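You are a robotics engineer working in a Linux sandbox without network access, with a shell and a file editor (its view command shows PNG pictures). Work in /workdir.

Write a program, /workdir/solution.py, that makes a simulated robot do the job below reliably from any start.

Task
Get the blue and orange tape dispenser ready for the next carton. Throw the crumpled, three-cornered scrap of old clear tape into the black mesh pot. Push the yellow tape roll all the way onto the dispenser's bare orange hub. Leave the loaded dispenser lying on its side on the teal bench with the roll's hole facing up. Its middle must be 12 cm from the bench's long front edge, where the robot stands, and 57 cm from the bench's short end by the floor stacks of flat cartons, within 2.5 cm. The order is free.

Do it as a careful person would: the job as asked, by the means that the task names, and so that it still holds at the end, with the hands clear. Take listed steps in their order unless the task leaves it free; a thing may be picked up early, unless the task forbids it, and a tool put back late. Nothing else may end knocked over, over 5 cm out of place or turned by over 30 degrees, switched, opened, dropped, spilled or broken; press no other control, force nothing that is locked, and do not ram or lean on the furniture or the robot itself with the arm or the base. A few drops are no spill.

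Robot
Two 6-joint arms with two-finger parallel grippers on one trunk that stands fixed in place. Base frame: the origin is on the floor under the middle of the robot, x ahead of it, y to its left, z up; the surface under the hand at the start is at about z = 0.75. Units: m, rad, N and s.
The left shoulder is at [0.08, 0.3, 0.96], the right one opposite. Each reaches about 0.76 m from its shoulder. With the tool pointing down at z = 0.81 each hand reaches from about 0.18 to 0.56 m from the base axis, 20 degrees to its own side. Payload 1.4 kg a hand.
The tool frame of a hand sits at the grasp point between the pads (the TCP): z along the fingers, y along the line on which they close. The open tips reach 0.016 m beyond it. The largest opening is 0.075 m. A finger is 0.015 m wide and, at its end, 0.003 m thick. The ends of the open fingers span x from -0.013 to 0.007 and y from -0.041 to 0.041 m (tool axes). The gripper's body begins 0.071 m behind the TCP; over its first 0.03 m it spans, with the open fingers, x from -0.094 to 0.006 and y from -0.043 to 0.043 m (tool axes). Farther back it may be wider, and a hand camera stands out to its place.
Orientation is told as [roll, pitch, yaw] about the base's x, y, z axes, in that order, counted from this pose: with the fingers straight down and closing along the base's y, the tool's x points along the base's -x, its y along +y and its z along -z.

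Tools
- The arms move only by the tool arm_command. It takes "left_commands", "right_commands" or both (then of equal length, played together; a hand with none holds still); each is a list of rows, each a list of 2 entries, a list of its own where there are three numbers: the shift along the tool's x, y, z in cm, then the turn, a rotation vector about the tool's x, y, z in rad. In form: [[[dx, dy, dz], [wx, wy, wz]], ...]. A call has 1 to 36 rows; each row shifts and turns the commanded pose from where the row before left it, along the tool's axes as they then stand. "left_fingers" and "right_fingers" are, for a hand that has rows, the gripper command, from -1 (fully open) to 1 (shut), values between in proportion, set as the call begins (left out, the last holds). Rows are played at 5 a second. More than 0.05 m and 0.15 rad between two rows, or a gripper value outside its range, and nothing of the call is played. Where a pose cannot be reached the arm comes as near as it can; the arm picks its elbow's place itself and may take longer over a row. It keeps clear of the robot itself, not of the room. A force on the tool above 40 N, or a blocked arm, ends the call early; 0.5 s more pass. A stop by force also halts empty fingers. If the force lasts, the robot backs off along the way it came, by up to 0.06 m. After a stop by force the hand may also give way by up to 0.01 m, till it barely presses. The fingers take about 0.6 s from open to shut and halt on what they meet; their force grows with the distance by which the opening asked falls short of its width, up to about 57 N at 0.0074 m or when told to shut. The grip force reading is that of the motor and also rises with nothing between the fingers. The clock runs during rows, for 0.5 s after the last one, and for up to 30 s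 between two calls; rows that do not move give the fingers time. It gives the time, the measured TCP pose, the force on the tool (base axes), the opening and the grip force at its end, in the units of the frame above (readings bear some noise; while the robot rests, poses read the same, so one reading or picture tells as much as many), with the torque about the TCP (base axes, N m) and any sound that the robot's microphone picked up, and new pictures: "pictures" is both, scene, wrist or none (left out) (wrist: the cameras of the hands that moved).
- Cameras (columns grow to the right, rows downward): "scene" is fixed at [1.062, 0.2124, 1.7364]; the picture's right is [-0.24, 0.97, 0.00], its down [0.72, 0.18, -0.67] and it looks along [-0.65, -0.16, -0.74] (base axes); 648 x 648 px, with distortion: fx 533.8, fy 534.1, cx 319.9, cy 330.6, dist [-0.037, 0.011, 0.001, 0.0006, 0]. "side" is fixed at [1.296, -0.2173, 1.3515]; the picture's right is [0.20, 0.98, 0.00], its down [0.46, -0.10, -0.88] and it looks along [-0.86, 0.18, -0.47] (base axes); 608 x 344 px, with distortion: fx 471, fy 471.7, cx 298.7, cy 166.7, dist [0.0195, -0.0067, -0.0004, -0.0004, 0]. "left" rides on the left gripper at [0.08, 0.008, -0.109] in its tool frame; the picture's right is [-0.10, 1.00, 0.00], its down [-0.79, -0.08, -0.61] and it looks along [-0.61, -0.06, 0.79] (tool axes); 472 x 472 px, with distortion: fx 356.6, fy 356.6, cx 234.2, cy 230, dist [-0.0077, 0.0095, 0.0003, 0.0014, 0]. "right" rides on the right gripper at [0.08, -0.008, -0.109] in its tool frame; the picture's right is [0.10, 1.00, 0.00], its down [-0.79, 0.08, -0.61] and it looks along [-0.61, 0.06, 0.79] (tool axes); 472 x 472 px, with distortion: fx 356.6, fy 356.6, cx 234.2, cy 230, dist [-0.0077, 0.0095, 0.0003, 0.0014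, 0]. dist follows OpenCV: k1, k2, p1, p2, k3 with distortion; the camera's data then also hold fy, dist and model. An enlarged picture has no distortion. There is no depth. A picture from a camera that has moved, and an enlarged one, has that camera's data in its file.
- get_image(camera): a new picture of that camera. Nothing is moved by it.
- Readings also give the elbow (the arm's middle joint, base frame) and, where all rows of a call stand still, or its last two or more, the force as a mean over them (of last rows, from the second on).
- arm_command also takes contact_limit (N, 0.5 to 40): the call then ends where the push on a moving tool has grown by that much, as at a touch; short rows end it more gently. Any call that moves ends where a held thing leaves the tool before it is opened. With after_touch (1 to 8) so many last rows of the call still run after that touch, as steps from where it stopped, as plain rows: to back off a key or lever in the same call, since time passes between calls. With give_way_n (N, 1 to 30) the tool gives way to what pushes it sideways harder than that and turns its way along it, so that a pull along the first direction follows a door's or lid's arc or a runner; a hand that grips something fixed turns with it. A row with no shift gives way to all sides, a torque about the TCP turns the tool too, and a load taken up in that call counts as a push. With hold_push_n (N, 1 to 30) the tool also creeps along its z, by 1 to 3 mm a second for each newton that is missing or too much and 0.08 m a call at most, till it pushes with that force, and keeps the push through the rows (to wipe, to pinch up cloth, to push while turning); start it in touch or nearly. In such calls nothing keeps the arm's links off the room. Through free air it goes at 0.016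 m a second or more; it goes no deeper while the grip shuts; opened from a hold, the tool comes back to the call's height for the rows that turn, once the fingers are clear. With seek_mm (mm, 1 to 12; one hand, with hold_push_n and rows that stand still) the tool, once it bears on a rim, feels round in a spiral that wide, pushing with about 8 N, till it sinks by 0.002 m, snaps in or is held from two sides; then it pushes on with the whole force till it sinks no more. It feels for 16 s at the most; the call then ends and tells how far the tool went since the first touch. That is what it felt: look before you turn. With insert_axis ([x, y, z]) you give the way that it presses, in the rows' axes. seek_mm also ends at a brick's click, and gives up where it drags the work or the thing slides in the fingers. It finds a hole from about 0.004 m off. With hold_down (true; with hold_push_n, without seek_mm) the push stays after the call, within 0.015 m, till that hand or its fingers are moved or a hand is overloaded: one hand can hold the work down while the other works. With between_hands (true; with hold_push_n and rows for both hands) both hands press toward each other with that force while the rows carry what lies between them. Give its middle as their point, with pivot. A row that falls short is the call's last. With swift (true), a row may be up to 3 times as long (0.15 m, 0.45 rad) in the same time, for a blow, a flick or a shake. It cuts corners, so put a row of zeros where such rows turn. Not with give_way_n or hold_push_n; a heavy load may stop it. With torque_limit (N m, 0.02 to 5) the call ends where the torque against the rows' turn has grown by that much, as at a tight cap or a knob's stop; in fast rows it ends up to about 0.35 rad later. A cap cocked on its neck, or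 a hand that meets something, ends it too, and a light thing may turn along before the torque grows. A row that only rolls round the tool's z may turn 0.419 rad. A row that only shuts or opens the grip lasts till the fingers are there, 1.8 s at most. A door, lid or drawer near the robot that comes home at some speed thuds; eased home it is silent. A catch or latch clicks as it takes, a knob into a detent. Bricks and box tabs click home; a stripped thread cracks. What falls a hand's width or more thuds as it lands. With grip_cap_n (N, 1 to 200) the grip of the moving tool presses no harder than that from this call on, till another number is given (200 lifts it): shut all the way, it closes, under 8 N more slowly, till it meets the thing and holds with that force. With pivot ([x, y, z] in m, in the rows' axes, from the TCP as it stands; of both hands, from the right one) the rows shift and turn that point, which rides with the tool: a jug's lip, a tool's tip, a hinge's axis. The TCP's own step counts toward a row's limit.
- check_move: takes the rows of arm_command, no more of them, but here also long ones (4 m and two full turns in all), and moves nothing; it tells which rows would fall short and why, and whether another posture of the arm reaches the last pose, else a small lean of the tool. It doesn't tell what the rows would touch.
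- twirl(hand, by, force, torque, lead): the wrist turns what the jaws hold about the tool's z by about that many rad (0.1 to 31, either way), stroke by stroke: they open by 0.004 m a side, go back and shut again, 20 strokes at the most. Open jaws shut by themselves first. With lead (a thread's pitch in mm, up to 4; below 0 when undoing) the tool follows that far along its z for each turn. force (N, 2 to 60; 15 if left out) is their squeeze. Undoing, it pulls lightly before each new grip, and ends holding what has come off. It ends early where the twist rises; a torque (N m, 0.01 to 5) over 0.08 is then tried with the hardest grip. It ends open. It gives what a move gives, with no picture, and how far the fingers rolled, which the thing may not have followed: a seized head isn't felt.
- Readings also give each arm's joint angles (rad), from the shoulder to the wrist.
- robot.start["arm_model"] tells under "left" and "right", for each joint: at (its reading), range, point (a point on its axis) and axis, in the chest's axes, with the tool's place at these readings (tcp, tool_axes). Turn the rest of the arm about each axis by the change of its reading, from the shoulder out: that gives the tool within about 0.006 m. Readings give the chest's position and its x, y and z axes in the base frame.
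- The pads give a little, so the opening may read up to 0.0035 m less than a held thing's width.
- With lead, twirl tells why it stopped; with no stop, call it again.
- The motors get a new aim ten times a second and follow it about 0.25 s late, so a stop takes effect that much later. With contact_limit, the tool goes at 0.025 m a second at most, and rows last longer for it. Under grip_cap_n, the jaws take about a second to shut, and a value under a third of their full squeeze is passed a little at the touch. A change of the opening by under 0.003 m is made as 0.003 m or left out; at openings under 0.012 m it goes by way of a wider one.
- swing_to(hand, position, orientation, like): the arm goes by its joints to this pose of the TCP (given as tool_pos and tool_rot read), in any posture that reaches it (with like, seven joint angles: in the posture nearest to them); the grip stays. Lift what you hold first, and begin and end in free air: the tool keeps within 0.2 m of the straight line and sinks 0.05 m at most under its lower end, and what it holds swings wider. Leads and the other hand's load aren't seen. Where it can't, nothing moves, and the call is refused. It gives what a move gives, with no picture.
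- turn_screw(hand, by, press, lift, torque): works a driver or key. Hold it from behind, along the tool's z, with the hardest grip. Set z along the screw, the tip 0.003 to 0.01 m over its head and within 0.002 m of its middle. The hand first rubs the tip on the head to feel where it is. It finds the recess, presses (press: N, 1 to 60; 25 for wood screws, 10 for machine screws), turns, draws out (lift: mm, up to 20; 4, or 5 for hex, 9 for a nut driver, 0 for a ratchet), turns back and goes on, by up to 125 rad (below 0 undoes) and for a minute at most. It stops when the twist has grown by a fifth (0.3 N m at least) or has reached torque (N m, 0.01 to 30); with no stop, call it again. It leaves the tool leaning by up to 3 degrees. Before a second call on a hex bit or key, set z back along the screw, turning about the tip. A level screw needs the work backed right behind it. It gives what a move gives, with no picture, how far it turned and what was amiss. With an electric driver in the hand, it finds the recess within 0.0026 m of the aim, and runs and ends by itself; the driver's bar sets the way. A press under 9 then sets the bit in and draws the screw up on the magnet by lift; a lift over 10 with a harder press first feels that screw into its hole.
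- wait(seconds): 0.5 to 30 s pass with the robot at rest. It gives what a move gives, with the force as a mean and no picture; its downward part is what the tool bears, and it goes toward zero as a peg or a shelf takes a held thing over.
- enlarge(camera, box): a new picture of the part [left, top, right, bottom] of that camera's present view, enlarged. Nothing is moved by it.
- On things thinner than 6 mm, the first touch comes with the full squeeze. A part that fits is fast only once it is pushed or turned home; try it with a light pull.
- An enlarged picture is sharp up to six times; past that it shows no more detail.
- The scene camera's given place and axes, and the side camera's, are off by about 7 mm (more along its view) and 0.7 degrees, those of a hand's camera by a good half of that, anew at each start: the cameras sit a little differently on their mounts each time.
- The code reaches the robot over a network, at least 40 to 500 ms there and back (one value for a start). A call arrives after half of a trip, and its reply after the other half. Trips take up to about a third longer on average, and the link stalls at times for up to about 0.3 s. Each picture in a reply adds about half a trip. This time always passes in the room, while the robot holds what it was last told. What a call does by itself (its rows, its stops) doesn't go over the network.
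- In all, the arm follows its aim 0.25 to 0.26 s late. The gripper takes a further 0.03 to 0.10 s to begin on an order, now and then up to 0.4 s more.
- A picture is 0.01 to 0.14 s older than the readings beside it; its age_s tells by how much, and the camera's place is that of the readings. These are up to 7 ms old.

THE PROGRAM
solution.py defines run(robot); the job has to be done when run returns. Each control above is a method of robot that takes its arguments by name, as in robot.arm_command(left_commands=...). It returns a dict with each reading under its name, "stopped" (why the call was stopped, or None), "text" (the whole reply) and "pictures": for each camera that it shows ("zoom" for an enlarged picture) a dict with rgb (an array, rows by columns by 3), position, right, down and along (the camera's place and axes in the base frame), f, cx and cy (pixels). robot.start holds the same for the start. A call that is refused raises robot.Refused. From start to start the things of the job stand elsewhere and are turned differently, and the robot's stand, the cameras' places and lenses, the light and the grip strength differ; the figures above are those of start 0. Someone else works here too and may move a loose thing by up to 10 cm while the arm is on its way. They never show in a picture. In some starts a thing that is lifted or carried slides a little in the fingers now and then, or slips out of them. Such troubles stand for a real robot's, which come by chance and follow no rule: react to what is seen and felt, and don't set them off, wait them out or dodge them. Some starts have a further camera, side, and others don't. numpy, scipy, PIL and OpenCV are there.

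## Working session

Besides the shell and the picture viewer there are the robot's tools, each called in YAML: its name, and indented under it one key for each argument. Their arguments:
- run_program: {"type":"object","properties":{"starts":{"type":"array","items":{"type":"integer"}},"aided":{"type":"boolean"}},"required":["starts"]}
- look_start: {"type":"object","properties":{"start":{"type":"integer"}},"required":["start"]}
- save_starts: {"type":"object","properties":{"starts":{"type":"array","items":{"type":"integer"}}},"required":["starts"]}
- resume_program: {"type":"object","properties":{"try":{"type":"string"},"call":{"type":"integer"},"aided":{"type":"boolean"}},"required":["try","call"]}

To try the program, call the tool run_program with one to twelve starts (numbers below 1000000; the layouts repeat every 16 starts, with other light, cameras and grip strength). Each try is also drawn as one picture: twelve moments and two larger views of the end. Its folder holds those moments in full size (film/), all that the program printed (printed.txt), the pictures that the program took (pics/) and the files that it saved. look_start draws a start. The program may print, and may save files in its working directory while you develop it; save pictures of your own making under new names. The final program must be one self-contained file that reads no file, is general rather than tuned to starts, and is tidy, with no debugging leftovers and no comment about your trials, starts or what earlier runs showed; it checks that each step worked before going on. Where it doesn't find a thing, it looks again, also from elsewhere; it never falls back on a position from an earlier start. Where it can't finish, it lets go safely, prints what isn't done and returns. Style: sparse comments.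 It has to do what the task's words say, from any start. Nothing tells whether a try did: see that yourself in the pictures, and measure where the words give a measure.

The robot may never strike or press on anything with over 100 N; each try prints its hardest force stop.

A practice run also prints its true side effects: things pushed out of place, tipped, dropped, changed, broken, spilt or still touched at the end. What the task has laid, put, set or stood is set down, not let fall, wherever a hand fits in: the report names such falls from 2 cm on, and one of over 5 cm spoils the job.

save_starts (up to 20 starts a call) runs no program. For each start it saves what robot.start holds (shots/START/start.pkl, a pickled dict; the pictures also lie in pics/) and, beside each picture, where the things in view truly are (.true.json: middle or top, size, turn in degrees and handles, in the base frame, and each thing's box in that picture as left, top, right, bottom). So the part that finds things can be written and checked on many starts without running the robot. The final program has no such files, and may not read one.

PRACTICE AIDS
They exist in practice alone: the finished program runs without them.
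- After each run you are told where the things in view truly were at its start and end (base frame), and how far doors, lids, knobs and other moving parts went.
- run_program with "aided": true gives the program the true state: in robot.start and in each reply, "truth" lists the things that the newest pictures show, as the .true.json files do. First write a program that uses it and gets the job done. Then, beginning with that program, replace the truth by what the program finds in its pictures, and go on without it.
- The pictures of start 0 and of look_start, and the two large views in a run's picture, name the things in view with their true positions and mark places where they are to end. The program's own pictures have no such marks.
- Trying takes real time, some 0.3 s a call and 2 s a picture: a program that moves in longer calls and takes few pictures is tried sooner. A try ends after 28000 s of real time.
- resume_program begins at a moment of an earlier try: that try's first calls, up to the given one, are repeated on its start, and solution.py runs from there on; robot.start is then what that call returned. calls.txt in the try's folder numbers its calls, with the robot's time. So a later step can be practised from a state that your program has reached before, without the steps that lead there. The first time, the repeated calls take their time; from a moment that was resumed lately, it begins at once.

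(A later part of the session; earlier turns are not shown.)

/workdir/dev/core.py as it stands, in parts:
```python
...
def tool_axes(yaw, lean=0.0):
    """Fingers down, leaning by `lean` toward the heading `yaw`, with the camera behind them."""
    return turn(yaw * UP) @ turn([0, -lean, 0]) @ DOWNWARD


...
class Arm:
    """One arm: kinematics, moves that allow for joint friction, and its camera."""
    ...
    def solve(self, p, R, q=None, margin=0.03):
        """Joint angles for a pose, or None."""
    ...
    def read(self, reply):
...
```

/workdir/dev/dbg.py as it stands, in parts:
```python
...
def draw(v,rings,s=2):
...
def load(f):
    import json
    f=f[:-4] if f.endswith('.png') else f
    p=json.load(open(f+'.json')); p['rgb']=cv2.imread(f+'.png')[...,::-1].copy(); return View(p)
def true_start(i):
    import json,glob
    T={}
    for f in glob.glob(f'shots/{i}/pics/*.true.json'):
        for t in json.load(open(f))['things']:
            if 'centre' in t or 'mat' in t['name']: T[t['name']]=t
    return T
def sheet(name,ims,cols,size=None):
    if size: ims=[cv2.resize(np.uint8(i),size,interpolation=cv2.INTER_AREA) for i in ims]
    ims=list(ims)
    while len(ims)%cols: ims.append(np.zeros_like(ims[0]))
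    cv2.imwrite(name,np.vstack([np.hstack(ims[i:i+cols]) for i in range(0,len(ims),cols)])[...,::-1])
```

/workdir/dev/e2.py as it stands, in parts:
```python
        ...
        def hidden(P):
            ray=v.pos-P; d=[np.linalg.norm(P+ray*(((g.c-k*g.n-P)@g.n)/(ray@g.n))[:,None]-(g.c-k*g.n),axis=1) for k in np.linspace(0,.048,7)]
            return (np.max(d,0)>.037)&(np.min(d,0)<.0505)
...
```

View /workdir/v/a.png

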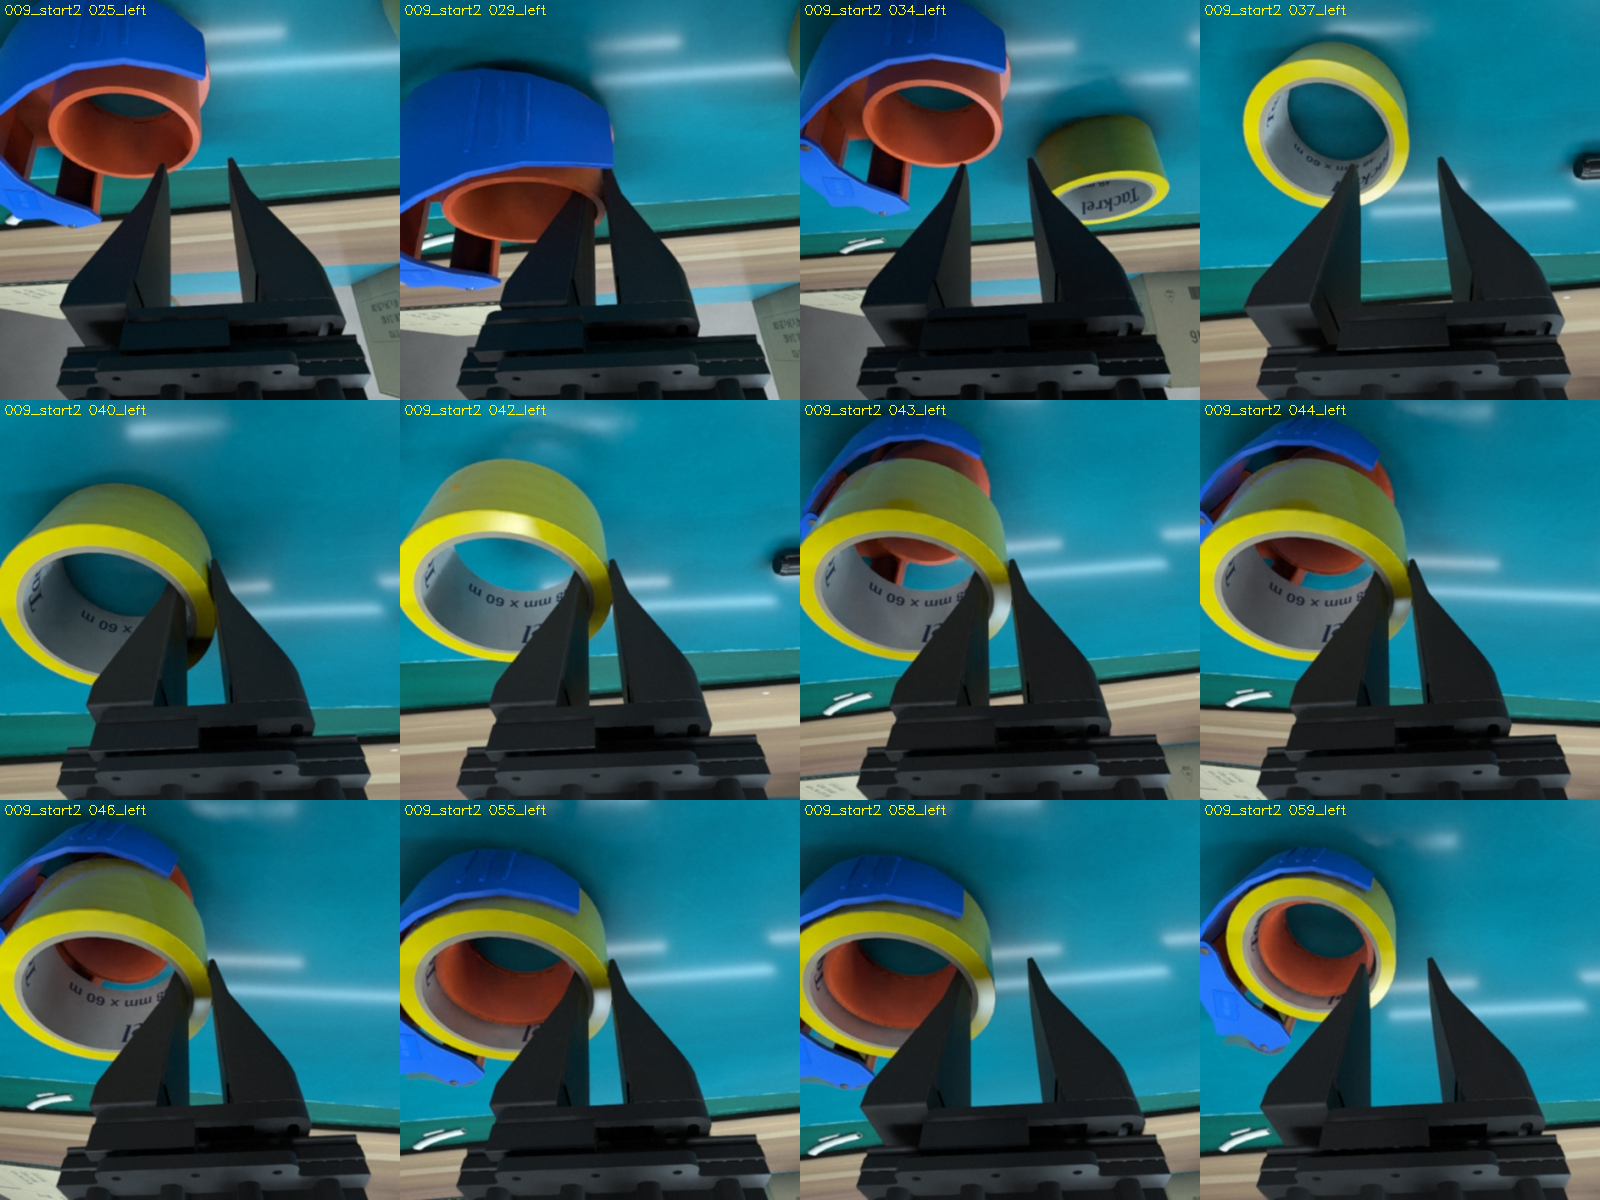

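```bash
cd /workdir && cat > t1.py <<'E'
for f in 'core dbg shapes see'.split(): exec(open(f'dev/{f}.py').read())
print((PLATE[:,:2]*1000).round().astype(int).tolist()); print((BRAKE[:,:2]*1000).round().astype(int).tolist()); print((BESIDE[:,:2]*1000).round().astype(int).tolist())
print(_d([(11,-25),(45,-58),(8,-58),(62,-45)],0))
class Rb: pass
r=Rb(); r.start=pickle.load(open('shots/0/start.pkl','rb'))
for s in ('left','right'):
    a=Arm(r,s); print(a.limits.T,a.points,a.axes,a.q0)
    print(a.solve(np.array([.22,.49*np.sign(a.p[1]),.96]),tool_axes(.87*np.sign(a.p[1]))), a.solve(a.p,tool_axes(1.)), a.solve(a.p,tool_axes(0,1.)))
for i in range(16):
    T=true_start(i); M=np.array(T['teal bench mat']['top']); print(i,[ (np.array(T[k]['centre'])-M)[:2].round(3).tolist() for k in ('tape hub','pen pot','crumpled tape scrap')],T['crumpled tape scrap']['yaw'],M[:2])
E
python t1.py
```

```text
[[-46, 38], [-53, 28], [-60, 32], [-57, 17], [-69, 23], [-59, 4], [-68, 9], [-77, 14], [-59, -9], [-70, -4], [-84, 4], [-58, -24], [-70, -17], [-91, -6], [-62, -35], [-73, -31]]
[[51, 19], [42, 34], [32, 44], [20, 49], [4, 52], [-13, 54], [-30, 50]]
[[56, -1], [54, -17], [45, -35], [28, -49], [7, -56], [-17, -53], [-44, -45], [-60, -54], [-84, -51], [-99, -27], [-111, -9], [-95, 17], [-74, 39]]
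[[-0.0272  0.002   0.    ]
 [-0.0723 -0.0125  0.    ]
 [-0.055   0.0202  0.    ]
 [-0.0688 -0.0336  0.    ]]
[[-2.5831 -1.5359  0.5    -1.5359  0.0349 -2.0595]
 [ 3.0194  2.0595  3.0543  1.5359  3.1067  2.0595]] [[0.0601 0.2999 0.9193]
 [0.0801 0.3    0.9602]
 [0.1985 0.3005 1.1962]
 [0.441  0.3015 1.1267]
 [0.4809 0.3017 1.0529]
 [0.4415 0.3013 1.0174]] [[ 0.      0.     -1.    ]
 [-0.0044  1.      0.    ]
 [-0.0044  1.      0.    ]
 [-0.0044  1.      0.    ]
 [ 1.      0.0044  0.005 ]
 [-0.005   0.0075  1.    ]] [-0.0044  0.4651  1.6247  1.0469  1.5633 -0.0042]
[-0.8713  0.0805  1.8219  1.2393  1.5708 -0.0012] [-0.1036  0.4027  1.7175  1.0214  1.5708  0.8965] [-0.0028 -0.1897  2.722  -0.3907  1.5684 -0.0014]
[[-2.5831 -1.5359  0.5    -1.5359  0.0349 -2.0595]
 [ 3.0194  2.0595  3.0543  1.5359  3.1067  2.0595]] [[ 0.0601 -0.3001  0.9193]
 [ 0.0801 -0.3002  0.9602]
 [ 0.1988 -0.3009  1.196 ]
 [ 0.4409 -0.3023  1.1252]
 [ 0.4807 -0.3026  1.0514]
 [ 0.4413 -0.3026  1.0159]] [[ 0.      0.      1.    ]
 [ 0.0059  1.      0.    ]
 [ 0.0059  1.      0.    ]
 [ 0.0059  1.      0.    ]
 [-1.      0.0059 -0.0033]
 [ 0.0032 -0.0066 -1.    ]] [-0.0059  0.4665  1.6287  1.043   1.5774 -0.0049]
[-0.8708  0.0799  1.8225  1.2391  1.5708 -0.0009] [ 0.0931  0.4014  1.7245  1.0157  1.5708 -0.907 ] [-0.0149 -0.1863  2.7259 -0.398   1.5583 -0.0081]
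0 [[0.076, -0.045], [0.089, -0.226], [-0.069, -0.161]] -90.0 [0.43 0.07]
1 [[0.087, -0.06], [0.0, -0.354], [-0.046, -0.127]] -164.0 [0.43 0.07]
2 [[0.083, -0.082], [0.096, -0.302], [-0.103, -0.104]] 10.0 [0.43 0.07]
3 [[0.081, -0.048], [0.039, -0.371], [-0.074, -0.135]] 144.0 [0.48 0.12]
4 [[0.013, -0.071], [0.055, -0.289], [-0.124, -0.099]] 15.0 [0.43 0.12]
5 [[0.111, -0.055], [-0.006, -0.359], [-0.137, -0.329]] -67.0 [0.38 0.12]
6 [[0.007, -0.05], [0.092, -0.256], [-0.062, -0.271]] -49.0 [0.43 0.02]
7 [[0.03, -0.049], [0.08, -0.306], [-0.062, -0.273]] 127.0 [0.43 0.02]
8 [[0.084, -0.092], [0.027, -0.368], [-0.141, -0.129]] 146.0 [0.43 0.12]
9 [[0.101, -0.075], [0.046, -0.254], [-0.05, -0.213]] 14.0 [0.43 0.12]
10 [[0.11, -0.079], [0.05, -0.308], [-0.071, -0.143]] 77.0 [0.43 0.07]
11 [[0.008, -0.068], [-0.019, -0.311], [-0.041, -0.218]] 91.0 [0.48 0.07]
12 [[0.11, -0.076], [-0.036, -0.298], [-0.059, -0.154]] 30.0 [0.38 0.07]
13 [[0.061, -0.06], [0.097, -0.223], [-0.103, -0.092]] -139.0 [0.38 0.02]
14 [[0.074, -0.047], [0.058, -0.375], [-0.067, -0.312]] 142.0 [0.43 0.12]
15 [[0.035, -0.064], [0.118, -0.288], [-0.041, -0.212]] 96.0 [0.38 0.12]
```

```bash
cd /workdir && cat > dev/p1.py <<'E'
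"""Bins the tape scrap, sets the dispenser on its place and pushes the new roll onto the hub."""
from collections import Counter, namedtuple
from itertools import product

import cv2
import numpy as np
from scipy import ndimage as ndi, optimize
from scipy.spatial.transform import Rotation
import pickle, traceback  #DBG
np.set_printoptions(precision=4, suppress=True, linewidth=170)  #DBG
LOG = []  #DBG

UP = np.array([0.0, 0.0, 1.0])
FLAT = np.array([1.0, 1.0, 0.0])
DOWNWARD = np.diag([-1.0, 1.0, -1.0])
STILL = [[0, 0, 0], [0, 0, 0]]
BENCH, BENCH_DEPTH, TRAVEL, TIP = 0.75, 0.355, 0.915, 0.016

FROM_FRONT, FROM_END = 0.12, 0.57
END_MARGIN = 0.008    # the bench's end is taken to lie this far beyond the last teal

# Circles of a round thing: radius, height over its top, channel, +1 if brighter inside, which arc shows.
ROLL = ((0.0495, 0, 'light', 1, 'all'), (0.0409, 0, 'yellow', -1, 'all'),
        (0.0495, -0.048, 'yellow', 1, 'near'), (0.038, -0.048, 'red', -1, 'far'))
HUB = ((0.036, 0, 'red', 1, 'all'), (0.0324, 0, 'red', -1, 'all'),
       (0.031, -0.0428, 'red', -1, 'far'), (0.0426, -0.0433, 'red', 1, 'near'))
ROLL_HEIGHT, HUB_HEIGHT, SEATED = 0.048, 0.0438, 0.011
ROLL_TOP, HUB_TOP, POT_TOP = BENCH + ROLL_HEIGHT, BENCH + HUB_HEIGHT, BENCH + 0.098

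# The scrap's outline, its point along x.
SCRAP = 0.001 * np.array([(-40, 19), (-12, 13), (12, 7), (40, 3), (40, -5), (13, -10), (-20, -18), (-39, -20)])

# The dispenser in its own axes, from the top of the hub: blue tops, bare places beside them, footprint discs.
PLATE = 0.001 * np.array([(x, y, 15) for x, y in (
    (-46, 38), (-53, 28), (-60, 32), (-57, 17), (-69, 23), (-59, 4), (-68, 9), (-77, 14),
    (-59, -9), (-70, -4), (-84, 4), (-58, -24), (-70, -17), (-91, -6), (-62, -35), (-73, -31))])
BRAKE = 0.001 * np.array([(x, y, 8) for x, y in ((51, 19), (42, 34), (32, 44), (20, 49), (4, 52), (-13, 54), (-30, 50))])
BESIDE = 0.001 * np.array([(x, y, 15) for x, y in (
    (56, -1), (54, -17), (45, -35), (28, -49), (7, -56), (-17, -53), (-44, -45),
    (-60, -54), (-84, -51), (-99, -27), (-111, -9), (-95, 17), (-74, 39))])
FOOTPRINT = 0.001 * np.array([(0, 2, 55), (-68, -10, 34), (-52, 22, 27)])
MIDDLE = np.array([-0.027, 0.002, 0.0])
BARE_SIDE = np.radians(-58)

# A pinch on a ring's wall: its mean radius, the opening before, how deep the tips go, the weight borne.
Pinch = namedtuple('Pinch', 'model radius opening depth weight')
ON_HUB = Pinch(HUB, 0.034, 0.03, 0.022, 2.2)
ON_ROLL = Pinch(ROLL, 0.0435, 0.04, 0.02, 1.3)
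ON_BOTH = Pinch(ROLL, 0.041, 0.044, 0.028, 3.5)


class Retry(Exception):
    """A step went wrong, so the bench has to be looked over again."""


class NoWay(Retry):
    """A step cannot be begun as things lie."""


# Geometry

def norm(v):
    return float(np.linalg.norm(v))


def unit(v):
    return np.asarray(v, float) / np.linalg.norm(v)


def turn(w):
    return cv2.Rodrigues(np.asarray(w, float))[0]


def rotvec(R):
    return Rotation.from_matrix(R).as_rotvec()


def swing(a, b):
    """Least rotation that takes direction a to direction b."""
    w = np.cross(a, b)
    return turn(w * np.arctan2(norm(w), a @ b) / max(norm(w), 1e-12))


def slant(a, b=UP):
    return float(np.degrees(np.arccos(np.clip(a @ b, -1, 1))))


def heading(a):
    return np.array([np.cos(a), np.sin(a), 0.0])


def bearing(v):
    return float(np.arctan2(v[1], v[0]))


def wrap(a):
    return (a + np.pi) % (2 * np.pi) - np.pi


def at_height(p, z):
    return np.array([p[0], p[1], z])


def tool_axes(yaw, lean=0.0):
    """Fingers down, leaning by `lean` toward the heading `yaw`, with the camera behind them."""
    return turn(yaw * UP) @ turn([0, -lean, 0]) @ DOWNWARD


def circle(c, n, r, h, a):
    u = unit(np.cross(np.cross(n, [0.8, 0.6, 0]), n))
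    return c + h * n + r * (np.cos(a)[:, None] * u + np.sin(a)[:, None] * np.cross(n, u))


def hand_points(opening):
    """Points on the fingers, the gripper's body and the camera, in the tool's axes."""
    fingers = [(0.006 - s * (0.012 + 0.088 * d), side * (opening / 2 + 0.003 + 0.025 * d), TIP - 0.078 * d)
               for d, s, side in product(np.linspace(0, 1, 7), np.linspace(0, 1, 5), (-1, 1))]
    body = product(np.linspace(-0.094, 0.006, 5), np.linspace(-0.06, 0.06, 5), [-0.071])
    camera = product((0.03, 0.065, 0.105), (-0.03, 0, 0.03), (-0.085, -0.135))
    return np.array([*fingers, *body, *camera])


def clearance(points, posts):
    """Least distance of points from upright cylinders (x, y, radius, top)."""
    posts, points = np.reshape(posts, (-1, 1, 4)), np.reshape(points, (-1, 3))
    aside = np.linalg.norm(points[:, :2] - posts[..., :2], axis=-1) - posts[..., 2]
    return float(np.maximum(aside, points[:, 2] - posts[..., 3]).min(initial=1.0))


def dispenser_posts(hub, yaw):
    return [(*(hub + turn(yaw * UP) @ [x, y, 0])[:2], r, HUB_TOP + 0.015) for x, y, r in FOOTPRINT]


def gap(posts, others):
    """Least level distance between two sets of cylinders."""
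    return min(clearance([x, y, -1], others) - r for x, y, r, _ in posts)


# Seeing

class View:
    """A picture with its camera."""

    def __init__(self, pic):
        self.rgb = np.asarray(pic['rgb'])
        self.size = np.array(self.rgb.shape[1::-1])
        self.pos = np.array(pic['position'], float)
        self.R = Rotation.from_matrix(np.array([pic['right'], pic['down'], pic['along']]).T).as_matrix()
        self.f = np.array([pic['f'], pic.get('fy', pic['f'])], float)
        self.c = np.array([pic['cx'], pic['cy']], float)
        self.dist = np.array(pic.get('dist', np.zeros(5)), float)
        self.channels = {}

    def correct(self, R, about, shift=0.0):
        self.pos = about + R @ (self.pos - about) + shift
        self.R = R @ self.R
        return self

    def pixel(self, P):
        q = (np.asarray(P) - self.pos) @ self.R
        depth = np.maximum(q[..., 2], 1e-3)
        x, y = q[..., 0] / depth, q[..., 1] / depth
        k1, k2, p1, p2, k3 = self.dist
        r2 = np.minimum(x * x + y * y, 1.5)
        g = 1 + r2 * (k1 + r2 * (k2 + r2 * k3))
        return np.stack([x * g + 2 * p1 * x * y + p2 * (r2 + 2 * x * x),
                         y * g + p1 * (r2 + 2 * y * y) + 2 * p2 * x * y], -1) * self.f + self.c

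    def inside(self, uv, margin=3):
        return ((uv >= margin) & (uv <= self.size - 1 - margin)).all(-1)

    def grain(self, P):
        """Metres per pixel at P."""
        return norm(P - self.pos) / self.f[0]

    def steepness(self, P):
        return unit(self.pos - P)[2]

    def onto(self, P, z):
        """Where the line of sight through P meets the height z."""
        return self.pos + (P - self.pos) * (z - self.pos[2]) / (P[2] - self.pos[2])

    def channel(self, name):
        if name not in self.channels:
            mix = {'red': (1, 0, 0), 'yellow': (0.5, 0.5, -1), 'light': (0.5, 0.5, 0)}[name]
            self.channels[name] = np.float32(self.rgb) @ np.float32(mix)
        return self.channels[name]

    def sample(self, P, res):
        """The colours at a grid of points `res` apart, and where they are valid."""
        uv = np.float32(self.pixel(P))
        fine = res / self.grain(P.mean((0, 1)))
        rgb = cv2.GaussianBlur(self.rgb, (0, 0), 0.4 * fine) if fine > 1.5 else self.rgb
        im = cv2.remap(rgb, uv[..., 0], uv[..., 1], cv2.INTER_LINEAR, borderMode=cv2.BORDER_REPLICATE)
        return np.float32(im), self.inside(uv, 1)

    def plan(self, around, half, res, z):
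        """The picture laid onto a level plane (rows along x, columns along y), where it is valid, and its points."""
        x, y = (around[i] + np.arange(-h, h, res) for i, h in enumerate(np.broadcast_to(half, 2)))
        P = np.stack(np.broadcast_arrays(x[:, None], y, z), -1)
        return *self.sample(P, res), P


def tealness(im):
    cold = im[..., 1:].min(-1)
    return (cold - im[..., 0]) / (cold + 15)


def respond(im, res, *rings):
    """Weighted sum of the picture's means over rings (inner radius, outer radius, weight) about each pixel."""
    m = int(max(outer for _, outer, _ in rings) / res) + 1
    d, kernel = np.hypot(*np.mgrid[-m:m + 1, -m:m + 1]), 0
    for inner, outer, weight in rings:
        ring = np.clip(d - inner / res + 0.5, 0, 1) * np.clip(outer / res - d + 0.5, 0, 1)
        kernel += weight * ring / ring.sum()
    return cv2.filter2D(np.float32(im), -1, np.float32(kernel), borderType=cv2.BORDER_CONSTANT)


def peak(score, P):
    i = np.unravel_index(score.argmax(), score.shape)
    return float(score[i]), P[i]


def ring_edges(view, model, c, n, reach, hidden):
    """Edge points within `reach` pixels of the model's circles."""
    a = np.linspace(0, 2 * np.pi, 120, endpoint=False)
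    s = np.arange(-reach - 1.5, reach + 1.51, 0.5)
    found = []
    for r, h, channel, sign, arc in model:
        P = circle(c, n, r, h, a)
        out, ray, uv = (P - c - h * n) / r, view.pos - P, view.pixel(P)
        ok = view.inside(uv)
        if arc == 'near':
            ok &= (ray * out).sum(1) > 0.05 * np.linalg.norm(ray, axis=1)
        if arc == 'far':
            ok &= np.linalg.norm(P - ray * (h / (ray @ n))[:, None] - c, axis=1) < r - 0.002
        if hidden:
            ok &= ~hidden(view, P)
        if not ok.any():
            continue
        along = view.pixel(circle(c, n, r, h, a + 0.01)) - uv
        along /= np.linalg.norm(along, axis=1)[:, None] + 1e-9
        across = along[:, ::-1] * [1, -1]
        across *= np.sign((across * (view.pixel(P + 0.001 * out) - uv)).sum(1))[:, None]
        uv, along, across = uv[ok], along[ok], across[ok]
        q = uv[:, None, None] + s[:, None, None] * across[:, None, None] + np.arange(-1, 2)[:, None] * along[:, None, None]
        profile = ndi.map_coordinates(view.channel(channel), [q[..., 1], q[..., 0]], order=1, mode='nearest').mean(2)
        g = -2 * sign * ndi.gaussian_filter1d(profile, 1.5, axis=1, order=1, mode='nearest')
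        crest = (g[:, 1:-1] >= g[:, :-2]) & (g[:, 1:-1] >= g[:, 2:])
        merit = crest * np.sqrt(np.maximum(g[:, 1:-1], 0)) * np.exp(-0.5 * (s[1:-1] / reach) ** 2)
        i, j = merit.argmax(1) + 1, np.arange(len(uv))
        g0, g1, g2 = g[j, i - 1], g[j, i], g[j, i + 1]
        off = s[i] + 0.5 * np.clip(0.5 * (g0 - g2) / np.minimum(g0 - 2 * g1 + g2, -1e-6), -1, 1)
        weight = np.clip((g1 - 2) / 8, 0, 1) * (merit.max(1) > 0)
        found.append((r, h, a[ok], uv + off[:, None] * across, across, weight))
    return found


class Ring:
    """Middle of the top (c) and axis (n) of a round thing, fitted to the edges in a view.

    The first `free` of x, y, z and the two tilts are fitted; `seen` is the share of the top's rims that was found.
    """

    def __init__(self, view, model, c, n=UP, slack=0.005, free=5, hidden=None):
        self.c, self.n, self.seen = np.array(c, float), unit(n), 0.0
        first = float(np.clip(slack / view.grain(self.c), 2, 24))
        for step, reach in enumerate(np.r_[first, np.geomspace(first, 2, 5), 2]):
            edges = ring_edges(view, model, self.c, self.n, reach, hidden)
            if not edges:
                return
            weight = np.concatenate([e[-1] for e in edges])
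            x = optimize.least_squares(
                lambda x: np.r_[weight * self.misses(view, edges, *self.moved(x)), 20 * x[:3], x[3:]],
                np.zeros(free if step else min(free, 3)), loss='cauchy', f_scale=reach / 5, x_scale='jac', max_nfev=12).x
            self.c, self.n = self.moved(x)
        good = (np.abs(self.misses(view, edges, self.c, self.n)) < 0.8) & (weight > 0.25)
        on_top = np.concatenate([np.full(len(e[2]), e[1] == 0) for e in edges])
        self.seen = (good & on_top).sum() / 240
        self.edges = edges  #DBG

    def moved(self, x):
        x = np.r_[x, np.zeros(5 - len(x))]
        return self.c + x[:3], unit(self.n + x[3:] @ circle(0, self.n, 1, 0, np.array([0, np.pi / 2])))

    @staticmethod
    def misses(view, edges, c, n):
        return np.concatenate([((view.pixel(circle(c, n, r, h, a)) - uv) * across).sum(1) for r, h, a, uv, across, _ in edges])

    def hides(self, view, P):
        """Which points this ring, as the roll, hides from the camera."""
        ray = view.pos - P
        t = (np.linspace(-ROLL_HEIGHT, 0, 9)[:, None] - (P - self.c) @ self.n) / (ray @ self.n)
        r = np.linalg.norm(np.cross(P + np.maximum(t, 0)[..., None] * ray - self.c, self.n), axis=-1)
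        return (r.max(0) > 0.0375) & (r.min(0) < 0.051)


def ring_place(view, model, around, half, scales):
    """Contrast and place of the likeliest level yellow or orange rim at about the height of `around`."""
    res = 0.001
    im, valid, P = view.plan(around, half, res, around[2])
    r, g, b = np.moveaxis(im, -1, 0)
    if model is ROLL:
        tint = np.clip(np.minimum(r, g) - b, 0, None) * (g > 0.7 * r)
    else:
        tint = r * np.clip((r - np.maximum(g, b)) / (r + 20) / 0.3, 0, 1)
    places = []
    for scale in scales:
        outer, inner = model[0][0] * scale, model[1][0] * scale
        rings = (inner, outer, 1), (outer + res, outer + 4 * res, -0.4), (inner - 4 * res, inner - res, -0.4)
        contrast, c = peak(respond(tint * valid, res, *rings), P)
        places.append((contrast, view.pos + (c - view.pos) / scale))
    return max(places, key=lambda place: place[0])


def find_ring(view, model, around, half, scales=(0.92, 0.96, 1, 1.04, 1.08)):
    contrast, c = ring_place(view, model, around, half, scales)
    ring = Ring(view, model, c) if contrast > 25 else None
    if ring: print('     ring', 'roll' if model is ROLL else 'hub', round(contrast), ring.c, np.degrees(ring.n[:2]).round(2), round(ring.seen, 2))  #DBG
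    return ring if ring and ring.seen > 0.45 else None


def find_pot(view, around, half):
    """Score and middle of the pot's mouth: a colourless floor amid the teal, and a dark rim over it."""
    res = 0.002
    im, valid, _ = view.plan(around, half, res, BENCH + 0.005)
    grey = np.clip((0.45 - np.ptp(im, axis=-1) / (im.max(-1) + 25)) / 0.2, 0, 1) * valid
    teal = np.clip((tealness(im) - 0.15) / 0.2, 0, 1) * valid
    floor = respond(grey, res, (0, 0.036, 1)) * respond(teal, res, (0.044, 0.054, 1))
    im, valid, P = view.plan(around, half, res, POT_TOP - 0.003)
    blue = np.log(im[..., 2] + 20)
    dark = np.clip((ndi.grey_closing(blue, (9, 9)) - blue) / 0.35, 0, 1) * valid
    rim = respond(dark, res, (0.0365, 0.0405, 1), (0.026, 0.032, -0.5), (0.045, 0.051, -0.5))
    score, c = peak(ndi.maximum_filter(floor, 5) * (0.2 + np.clip(rim, 0, None)), P)
    return score, at_height(c, POT_TOP)


def pot_paleness(view, pot):
    """How pale the inside of the pot looks, on a grid of 2 mm that faces the camera."""
    res, middle = 0.002, at_height(pot, (POT_TOP + BENCH) / 2)
    axes = circle(0, unit(view.pos - middle), 1, 0, np.array([0, np.pi / 2]))
    im, valid = view.sample(middle + res * np.stack(np.mgrid[-40:41, -40:41], -1) @ axes, res)
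    a = np.linspace(0, 2 * np.pi, 24)
    outline = np.vstack([circle(middle, UP, 0.034, h, a) for h in (-0.046, 0.05)])
    inside = np.zeros(valid.shape, np.uint8)
    cv2.fillConvexPoly(inside, cv2.convexHull(np.int32(((outline - middle) @ axes.T)[:, ::-1] / res + 40.5)), 1)
    return ndi.gaussian_filter(im.min(-1), 1) / np.median(im[..., 1]) * inside * valid


def find_scrap(view, around, half, res, allowed):
    """Score, middle and heading of the point of the likeliest pale three-cornered outline on the teal."""
    im, valid, P = view.plan(around, half, res, BENCH + 0.005)
    r, g, b = np.moveaxis(im, -1, 0)
    teal = (tealness(im) > 0.3) & valid
    if teal.mean() < 0.02:
        return 0.0, None, 0.0
    pale = r * np.clip((b - r) / 10 + 0.5, 0, 1) * np.clip((0.4 - (b - g) / (b + 20)) / 0.1, 0, 1) / np.median(g[teal])
    gain = max(0.002, 0.7 * view.grain(at_height(around, BENCH))) / res / 0.06
    dx, dy = (gain * ndi.gaussian_filter(pale, 0.0017 / res, order=order) for order in ((1, 0), (0, 1)))
    pad, rises = int(0.06 / res), []
    for a in np.arange(16) * np.pi / 8:
        rise = np.cos(a) * dx + np.sin(a) * dy - 0.5 * np.abs(np.sin(a) * dx - np.cos(a) * dy)
        loose = ndi.maximum_filter(np.clip(rise, 0, 1), 2 * round(0.002 / res) + 1)
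        rises.append(np.pad(np.float32(valid * (0.85 * loose + 0.15 * np.clip(rise / 2, 0, 1))), pad))
    fill = np.pad(np.float32((pale > 0.3) & (tealness(im) < 0.5) & valid), pad)
    ground = np.pad(np.float32(teal), pad)
    sides = [(p, q - p, int(norm(q - p) / 0.006) + 1) for p, q in zip(SCRAP, np.roll(SCRAP, -1, 0))]
    points = np.array([p + side * (k + 0.5) / n for p, side, n in sides for k in range(n)])
    inward = np.array([bearing(side) - np.pi / 2 for _, side, n in sides for _ in range(n)])
    inner = (0.55 * points - [0.004, 0])[::3]
    outer = (points - 0.009 * np.c_[np.cos(inward), np.sin(inward)])[::3]

    def mean(layers, offsets, a):
        offsets = np.round(offsets @ turn(a * UP)[:2, :2].T / res).astype(int) + pad
        return sum(layer[i:i + r.shape[0], j:j + r.shape[1]] for layer, (i, j) in zip(layers, offsets)) / len(offsets)

    places, where = [], allowed(P)
    for a in np.radians(np.arange(0, 360, 6)):
        edge = mean([rises[k] for k in np.round((inward + a) / (np.pi / 8)).astype(int) % 16], points, a)
        colour = (0.4 + 0.6 * mean([fill] * len(inner), inner, a)) * (0.4 + 0.6 * mean([ground] * len(outer), outer, a))
        places.append((*peak(edge * colour * where, P), a))
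    return max(places, key=lambda place: place[0])


def dispenser_yaw(view, hub):
    """Score and turn of the dispenser about its hub, from its blue plate and brake."""
    r, g, b = np.moveaxis(np.float32(view.rgb), -1, 0)
    blue = np.clip(((b - g) / (b + 20) - 0.22) / 0.12, 0, 1) * (r > 0.25 * g)
    yaws = np.radians(np.arange(0, 360, 2.0))

    def share(points):
        uv = view.pixel(hub + np.array([points @ turn(a * UP).T for a in yaws]))
        return ndi.map_coordinates(blue, [uv[..., 1], uv[..., 0]], order=1).mean(1)

    return peak(ndi.gaussian_filter1d(0.6 * share(PLATE) + 0.4 * share(BRAKE) - 0.5 * share(BESIDE), 1.5, mode='wrap'), yaws)


def border(teal, beyond, P, res, length):
    """Points of the outermost straight edge at which the teal begins, down the rows; None if it is too short."""
    first, columns = teal.argmax(0), np.nonzero(teal.any(0))[0]
    at = columns[(first[columns] > 6) & beyond[first[columns] - 6, columns]]
    best, on = length / res, None
    for slope in np.arange(-0.08, 0.081, 0.005) if len(at) else ():
        offsets = first[at] - slope * at
        tried = np.arange(offsets.min(), offsets.max() + 1)[:, None]
        near = np.abs(offsets - tried) < 0.003 / res
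        merit = near.sum(1) - 3 * (first[columns] - slope * columns < tried - 0.007 / res).sum(1)
        if merit.max() > best:
            best, on = merit.max(), at[near[merit.argmax()]]
    return None if on is None else (P[first[on], on] + P[first[on] - 1, on]) / 2


def bench_edges(view):
    """Points on the bench's front edge and on its right-hand end."""
    res = 0.002
    im, valid, P = view.plan((0.3, -0.2), (0.25, 0.65), res, BENCH)
    teal = ndi.binary_opening((tealness(im) > 0.3) & valid, np.ones((3, 3)))
    labels, _ = ndi.label(teal)
    teal &= (np.bincount(labels.ravel()) > 0.001 / res ** 2)[labels]
    steel = (im[..., 2] > im[..., 1]) & (im[..., 1] > 1.03 * im[..., 0])
    return border(teal, valid, P, res, 0.1), border(teal.T, (valid & ~steel).T, P.transpose(1, 0, 2), res, 0.06)


class Eye:
    """A fixed camera."""

    def __init__(self, robot, name):
        self.robot, self.name = robot, name
        self.tilt, self.shift = np.eye(3), np.zeros(3)
        self.whole = View(robot.get_image(camera=name)['pictures'][name])

    def zoom(self, around, half):
        uv = self.whole.pixel(around + np.array(list(product((-1, 1), repeat=3))) * half)
        low = np.clip(uv.min(0), 0, self.whole.size - 20)
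        high = np.clip(uv.max(0), low + 20, self.whole.size)
        reply = self.robot.enlarge(camera=self.name, box=[int(v) for v in (*low, *high)])
        LOG.append(reply)  #DBG
        view = View(reply['pictures']['zoom'])
        return view.correct(self.tilt, view.pos, self.shift)

    def adjust(self, tilt, shift):
        self.tilt, self.shift = tilt, shift
        self.whole.correct(tilt, self.whole.pos, shift)
E
cat > dev/p2.py <<'E'


# Moving

class Arm:
    """One arm: kinematics, moves that allow for the soft joints and their friction, and its camera."""
    JOINTS = [0, 1, 3, 4, 5, 6]
    PLAY = np.array([3.0, 11.0, 7.0, 5.5, 4.0, 4.0]) * 1e-3     # rad lost to friction
    GIVE = 1 / np.array([80.0, 80.0, 80.0, 10.0, 10.0, 10.0])   # rad per N m

    def __init__(self, robot, side):
        self.robot, self.side = robot, side
        model, chest = robot.start['arm_model'][side], np.array(robot.start['chest position'])
        self.q0, self.limits = np.array(model['at'])[self.JOINTS], np.array(model['range'])[self.JOINTS]
        self.limits[2, 0] = max(self.limits[2, 0], 0.5)
        self.points = np.array(model['point'])[self.JOINTS] + chest
        self.axes = np.array([unit(a) for a in np.array(model['axis'])[self.JOINTS]])
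        self.base, self.outward = self.points[0], np.sign(self.points[0, 1])
        self.p0 = np.array(model['tcp']) + chest
        self.R0 = Rotation.from_matrix(np.array(model['tool_axes']).T).as_matrix()
        self.level = np.eye(3)            # takes the orientation as read to the true one
        self.lag = np.zeros(6)            # by how much the joints trail their command
        self.load = (0.0, np.zeros(3))    # the weight borne, and where in the tool's axes
        self.holding = False
        self.read(robot.start)

    def forward(self, q):
        R, t, axes, points = np.eye(3), np.zeros(3), [], []
        for axis, point, angle in zip(self.axes, self.points, q - self.q0):
            axes.append(R @ axis)
            points.append(R @ point + t)
            step = turn(axis * angle)
            t, R = t + R @ (point - step @ point), R @ step
        p = R @ self.p0 + t
        return p, R @ self.R0, np.vstack([np.cross(axes, p - np.array(points)).T, np.transpose(axes)])

    def solve(self, p, R, q=None, margin=0.03):
        """Joint angles for a pose, or None."""
        if q is None:
            azimuth = bearing(p - 0.2 * R[:, 2] - self.base)
            roll = wrap(bearing(np.cross(R[:, 1], UP)) - azimuth)
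            q = self.q0 + [azimuth * self.axes[0, 2], 0, 0, 0, 0, roll * self.axes[5, 2]]
        R = self.level.T @ R
        for _ in range(20):
            at, axes, J = self.forward(q)
            miss = np.r_[p - at, rotvec(R @ axes.T)]
            if np.abs(miss).max() < 2e-5:
                return q if self.room(q) > margin else None
            d = np.linalg.solve(J.T @ J + 1e-5 * np.eye(6), J.T @ miss)
            q = np.clip(q + d * min(1, 0.6 / np.abs(d).max()), self.limits[:, 0] - 0.2, self.limits[:, 1] + 0.2)
        return None

    def room(self, q):
        return min((q - self.limits[:, 0]).min(), (self.limits[:, 1] - q).min())

    def read(self, reply):
        self.reply = reply
        self.p = np.array(reply[self.side + '_tool_pos'])
        self.R_read = Rotation.from_euler('xyz', reply[self.side + '_tool_rot']).as_matrix() @ DOWNWARD
        self.opening = reply[self.side + '_opening']
        q = np.array(reply[self.side + '_joint angles'])[self.JOINTS]
        exact = self.solve(self.p, self.R, q, -1)
        self.q = q if exact is None else exact

    @property
    def R(self):
        return self.level @ self.R_read

    def call(self, rows, opening=None, **options):
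        if opening is not None:
            options[self.side + '_fingers'] = float(np.clip(1 - opening / 0.0375, -1, 1))
        reply = self.robot.arm_command(**{self.side + '_commands': rows}, **options)
        self.read(reply)
        LOG.append(reply)  #DBG
        return reply['stopped']

    def grip(self, opening, rows=4, **options):
        aim = self.q + self.lag
        stopped = self.call([STILL] * rows, opening, **options)
        self.lag = self.sag(self.q) if stopped else aim - self.q
        self.holding = opening == 0
        print('   grip', self.side, self.reply['time'], opening, '->', self.opening, self.reply[self.side + '_gripper_force'], self.p, stopped or '')  #DBG

    def trace(self, poses, speed):
        """Joint angles, a row apart, along straight lines through the poses."""
        path, p0, R0 = [self.q], self.p, self.R
        for p, R in poses:
            end = self.solve(p, R)
            if end is None:
                raise Retry(f'the {self.side} hand cannot reach {np.round(p, 3)}')
            w = rotvec(R0.T @ R)
            n = int(np.ceil(max(norm(p - p0) / (0.2 * speed), norm(w) / min(0.14, 1.2 * speed), 1e-6)))
            steps = np.r_[0.45, np.ones(n - 1), 0.45] if n > 1 else np.ones(1)
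            shares = np.cumsum(steps) / steps.sum()
            leg = [path[-1]]
            for s in shares:
                q = self.solve(p0 + s * (p - p0), R0 @ turn(s * w), leg[-1], 0.0)
                if q is None or np.abs(q - leg[-1]).max() > 0.5:
                    leg = np.linspace(path[-1], end, max(n, int(np.abs(end - path[-1]).max() / 0.12)) + 2)
                    break
                leg.append(q)
            path.extend(leg[1:])
            p0, R0 = p, R
        return path

    def sag(self, q, force=np.zeros(3)):
        """The lead that the joints need to bear the load and to exert a force at the fingertips."""
        _, R, J = self.forward(q)
        weight, arm = self.load[0] * UP, R @ self.load[1]
        return self.GIVE * (J.T @ np.r_[weight + force, np.cross(arm, weight) + np.cross(TIP * R[:, 2], force)])

    def move(self, *poses, speed=0.17, opening=None, look=False):
        """Goes through the poses (position, axes)."""
        path = self.trace(poses, speed)
        play, aims = np.clip(self.lag - self.sag(self.q), -2 * self.PLAY, 2 * self.PLAY), []
        for before, q in zip(path, path[1:]):
            play = np.clip(play + 6 * (q - before), np.minimum(play, -self.PLAY), np.maximum(play, self.PLAY))
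            if np.abs(q - before).max() > 0.03:
                play = np.clip(play, -self.PLAY, self.PLAY)
            aims.append(q + play + self.sag(q))
        self.follow(aims, opening, look)
        print('   move', self.side, self.reply['time'], self.p, 'miss', (1000 * (self.p - poses[-1][0])).round(1), np.degrees(rotvec(self.R @ poses[-1][1].T)).round(1), 'f', self.reply[self.side + '_ft_force'], 'op', self.opening)  #DBG

    def push(self, force):
        """Leans on what the fingertips touch, with a force that grows evenly."""
        lead = self.sag(self.q, force)
        self.follow([self.q + self.lag + s * (lead - self.lag) for s in np.linspace(0, 1, 7)[1:]], None, False)
        print('   push', self.side, self.reply['time'], self.p, 'f', self.reply[self.side + '_ft_force'])  #DBG

    def follow(self, aims, opening, look):
        rows, stopped = [], None
        p0, R0, _ = self.forward(self.q + self.lag)
        for q in aims:
            p, R, _ = self.forward(q)
            w = rotvec(R0.T @ R)
            n = int(max(norm(p - p0) / 0.048, norm(w) / 0.147)) + 1
            rows += [[(100 * (R0 @ turn(w * k / n)).T @ (p - p0) / n).tolist(), (w / n).tolist()] for k in range(n)]
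            p0, R0 = p, R
        while rows and not stopped:
            now, rows = rows[:36], rows[36:]
            stopped = self.call(now, opening, pictures='wrist' if look and not rows else 'none')
        self.lag = self.sag(self.q) if stopped else aims[-1] - self.q
        if stopped:
            raise Retry(f'the {self.side} hand was stopped: {stopped}')

    def over(self, p, R):
        """The pose at travelling height over p, drawn toward the shoulder as far as the reach requires."""
        high = at_height(p, max(p[2], TRAVEL))
        for back in (0, 0.02, 0.04, 0.07):
            q = high + back * unit((self.base - p) * FLAT)
            if self.solve(q, R) is not None:
                return q, R
        return p, R

    def travel(self, p, R, **options):
        """Goes to a pose by way of the travelling height."""
        up = [self.over(self.p, self.R)] if self.p[2] < TRAVEL - 0.01 else []
        down = [self.over(p, R)] if p[2] < TRAVEL - 0.01 else []
        self.move(*up, *down, (p, R), **options)

    def park(self):
        place = self.base * FLAT + [0.16, 0.19 * self.outward, 0.96]
        if norm(self.p - place) > 0.02:
            self.travel(place, tool_axes(0.87 * self.outward), speed=0.23)
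        self.level = np.eye(3)

    def view(self):
        pic = (self.reply.get('pictures') or {}).get(self.side)
        return View(pic or self.robot.get_image(camera=self.side)['pictures'][self.side]).correct(self.level, self.p)

    def true_up(self, view, ring):
        """Takes the axis of a ring that lies flat as the true vertical."""
        if slant(ring.n) < 7:
            fix = swing(ring.n, UP)
            self.level = fix @ self.level
            view.correct(fix, self.p)
            ring.c, ring.n = self.p + fix @ (ring.c - self.p), UP

    def strain(self, poses, opening, posts):
        """A cost for poses near the joints' limits or near things; infinite where they won't do."""
        hand, cost = hand_points(opening), 0.0
        for p, R in poses:
            points = p + hand @ R.T
            free = min(clearance(points, posts), points[hand[:, 2] < -0.03, 2].min() - BENCH)
            q = self.solve(p, R, margin=0.1) if free > 0.004 else None
            if q is None:
                return np.inf
            cost = max(cost, 100 * max(0, 0.025 - free) + 3 * max(0, 0.45 - self.room(q)) + 0.15 * abs(q[5]))
        return cost


def cheapest(options, what):
    """Of options (cost, further cost as a function, choice), the choice with the least sum."""
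    best, choice = np.inf, None
    for cost, further, option in sorted(options, key=lambda o: o[0]):
        if cost >= best:
            break
        cost += further(*option)
        if cost < best:
            best, choice = cost, option
    if choice is None:
        raise NoWay(f'there is no clear way to {what}')
    print('  plan', what, round(best, 2), [o.side if isinstance(o, Arm) else np.round(o, 3) for o in choice if np.size(o) < 9])  #DBG
    return choice
E
cat > t3.py <<'E'
for f in 'p1 p2 dbg'.split(): exec(open(f'dev/{f}.py').read())
P='runs/009_start2/pics/'
ims=[]
for n,z,c in (('043',.864,(.355,.032)),('059',.803,(.354,.03)),('058',.803,(.354,.03)),('055',.806,(.354,.03))):
    v=load(P+n+'_left.png'); v.w,v.h=v.size; g=find_ring(v,ROLL,np.r_[c,z],.06)
    for d in (.005,.011,.018) if z<.85 else (.069,):
        h=Ring(v,HUB,g.c-d*g.n,g.n,free=3,hidden=g.hides); print(n,d,1000*(h.c-g.c)@g.n,1000*np.cross(h.c-g.c,g.n),h.seen)
    ims.append(draw(v,[(HUB,h)],1))
sheet('v/a.png',ims,4)
for i in range(96):
    s=pickle.load(open(f'shots/{i}/start.pkl','rb')); T=true_start(i); M=np.array(T['teal bench mat']['top']); o=[]
    for cam in ('scene','side'):
        v=View(s['pictures'][cam]); f,e=bench_edges(v); o.append((0 if f is None else len(f),0 if e is None else (len(e),round(1000*(np.median(e[:,1])-M[1]+.624)))))
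    print(i,o,end='; ')
E
python t3.py
```

```text
     ring roll 94 [0.3545 0.0323 0.8625] [0.07 2.3 ] 0.65
043 0.069 -78.8784177847908 [-2.3091 -5.3351  0.2171] 0.25416666666666665
     ring roll 119 [0.3533 0.0271 0.8049] [0.46 2.82] 0.87
059 0.005 -13.485993134566437 [-0.9402 -0.8875  0.0513] 0.49583333333333335
059 0.011 -13.48599255718443 [-0.9402 -0.8875  0.0513] 0.49583333333333335
059 0.018 -13.485992379675407 [-0.9402 -0.8875  0.0513] 0.49583333333333335
     ring roll 75 [0.3531 0.0286 0.8043] [0.29 2.79] 0.6
058 0.005 -11.449569942443715 [ 0.4568  1.2281 -0.0621] 0.23333333333333334
058 0.011 -11.449583910450988 [ 0.4568  1.2281 -0.0621] 0.23333333333333334
058 0.018 -11.449586207381946 [ 0.4568  1.2281 -0.0621] 0.23333333333333334
     ring roll 92 [0.353  0.0332 0.8064] [-0.15  2.4 ] 0.67
055 0.005 -20.7655873431601 [-2.9209 -3.2678  0.1295] 0.08333333333333333
055 0.011 -14.793687675527083 [-0.4398  1.5434 -0.066 ] 0.175
055 0.018 -14.793677977266622 [-0.4398  1.5434 -0.066 ] 0.175
0 [(247, (91, -17)), (426, (42, 7))]; 1 [(312, 0), (398, (117, -21))]; 2 [(444, (82, -21)), (423, (99, 17))]; 3 [(273, (92, -23)), (176, (81, 41))]; 4 [(347, (128, 19)), (176, (100, -3))]; 5 [(310, (136, -15)), (352, (109, -1))]; 6 [(276, (102, 1)), (272, (107, -25))]; 7 [(369, (83, 9)), (250, (118, -1))]; 8 [(372, (117, -23)), (218, (76, 45))]; 9 [(298, (112, -11)), (149, (95, -1))]; 10 [(313, 0), (419, (99, -21))]; 11 [(340, (42, 1)), (421, (92, 17))]; 12 [(340, (113, 3)), (192, (107, 13))]; 13 [(0, (106, 23)), (258, (108, -35))]; 14 [(270, (93, 13)), (266, (114, -13))]; 15 [(0, (95, 5)), (408, (106, -11))]; 16 [(270, (115, 13)), (437, (106, -15))]; 17 [(241, (112, 11)), (125, (143, 3))]; 18 [(250, (115, 9)), (178, (152, 11))]; 19 [(328, (80, 29)), (383, (103, -19))]; 20 [(297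, (102, 5)), (385, (138, 3))]; 21 [(229, (94, 15)), (128, (86, -1))]; 22 [(317, (123, -5)), (428, (74, -19))]; 23 [(250, (117, -43)), (421, (88, -5))]; 24 [(266, (100, -3)), (183, (109, -83))]; 25 [(339, (115, -3)), (323, (138, 1))]; 26 [(250, (118, 3)), (396, (151, 3))]; 27 [(313, (113, 13)), (436, (77, -9))]; 28 [(235, (97, 23)), (189, (114, 7))]; 29 [(413, (132, -3)), (449, (103, -1))]; 30 [(262, (92, 17)), (267, (107, 21))]; 31 [(276, 0), (254, (110, -3))]; 32 [(266, (116, 7)), (219, (97, -9))]; 33 [(385, (75, 37)), (324, (108, 1))]; 34 [(256, (117, 1)), (375, (84, 5))]; 35 [(275, (110, 7)), (194, 0)]; 36 [(243, (57, 21)), (209, (69, 11))]; 37 [(265, (68, -13)), (147, (97, 7))]; 38 [(387, (106, -7)), (426, (114, 3))]; 39 [(231, (117, 13)), (442, (93, -1))]; 40 [(279, (106, -3)), (398, (59, -1))]; 41 [(435, (153, -1)), (191, (98, -13))]; 42 [(240, (96, -17)), (293, (123, 9))]; 43 [(411, 0), (397, (91, -9))]; 44 [(214, (127, 21)), (248, (67, 3))]; 45 [(369, 0), (452, (102, 7))]; 46 [(290, (111, 15)), (293, (85, 1))]; 47 [(336, (145, 3)), (393, (78, 5))]; 48 [(290, (87, -1)), (427, (86, 13))]; 49 [(365, (84, 13)), (238, (145, 3))]; 50 [(276, (82, -11)), (413, (77, -17))]; 51 [(409, (111, 1)), (380, (82, -11))]; 52 [(258, (61, 1)), (390, (93, 5))]; 53 [(256, (99, 5)), (151, (110, 13))]; 54 [(355, (114, -9)), (421, (157, 3))]; 55 [(371, (59, -7)), (336, (115, -5))]; 56 [(264, 0), (361, (99, -9))]; 57 [(347, 0), (146, (36, 33))]; 58 [(352, (123, 13)), (394, (152, 5))]; 59 [(406, 0), (419, (90, -17))]; 60 [(318, (110, 27)), (435, (113, -15))]; 61 [(0, (125, 15)), (448, (81, 9))]; 62 [(254, (103, -9)), (345, (102, -15))]; 63 [(344, (54, -11)), (397, (107, -1))]; 64 [(270, (102, -5)), (319, (155, 5))]; 65 [(280, (98, -21)), (396, (78, -23))]; 66 [(370, (109, 1)), (431, (99, -3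))]; 67 [(286, (107, -9)), (184, (106, 7))]; 68 [(226, (99, 19)), (241, (138, 3))]; 69 [(0, (81, 13)), (132, (82, 9))]; 70 [(266, (124, -7)), (424, (152, -1))]; 71 [(288, (124, -19)), (104, (100, -21))]; 72 [(345, (116, 3)), (360, (57, 19))]; 73 [(282, (82, 19)), (188, (95, -5))]; 74 [(319, (107, 21)), (180, (144, 3))]; 75 [(362, 0), (408, (78, -7))]; 76 [(0, (131, 17)), (0, (110, 9))]; 77 [(399, (55, 5)), (430, (91, -3))]; 78 [(308, (106, 7)), (363, (70, -1))]; 79 [(319, (34, 11)), (252, (114, -7))]; 80 [(277, (74, 1)), (400, (145, -1))]; 81 [(277, (78, -21)), (380, (159, 5))]; 82 [(366, (59, -1)), (229, (105, 5))]; 83 [(394, (97, -3)), (287, (97, -27))]; 84 [(269, (101, -1)), (133, (88, -21))]; 85 [(227, (78, 5)), (227, (84, -1))]; 86 [(429, (36, 33)), (416, (62, 1))]; 87 [(368, (79, -3)), (454, (77, -3))]; 88 [(344, (78, -3)), (368, (104, 15))]; 89 [(276, (77, -1)), (232, (115, -1))]; 90 [(250, (115, -7)), (420, (77, 1))]; 91 [(374, (122, 25)), (347, (126, 5))]; 92 [(176, (135, -7)), (254, (114, 23))]; 93 [(386, (94, 17)), (346, (112, 1))]; 94 [(265, 0), (369, (55, 15))]; 95 [(394, (81, 7)), (401, (97, 5))]; 
```

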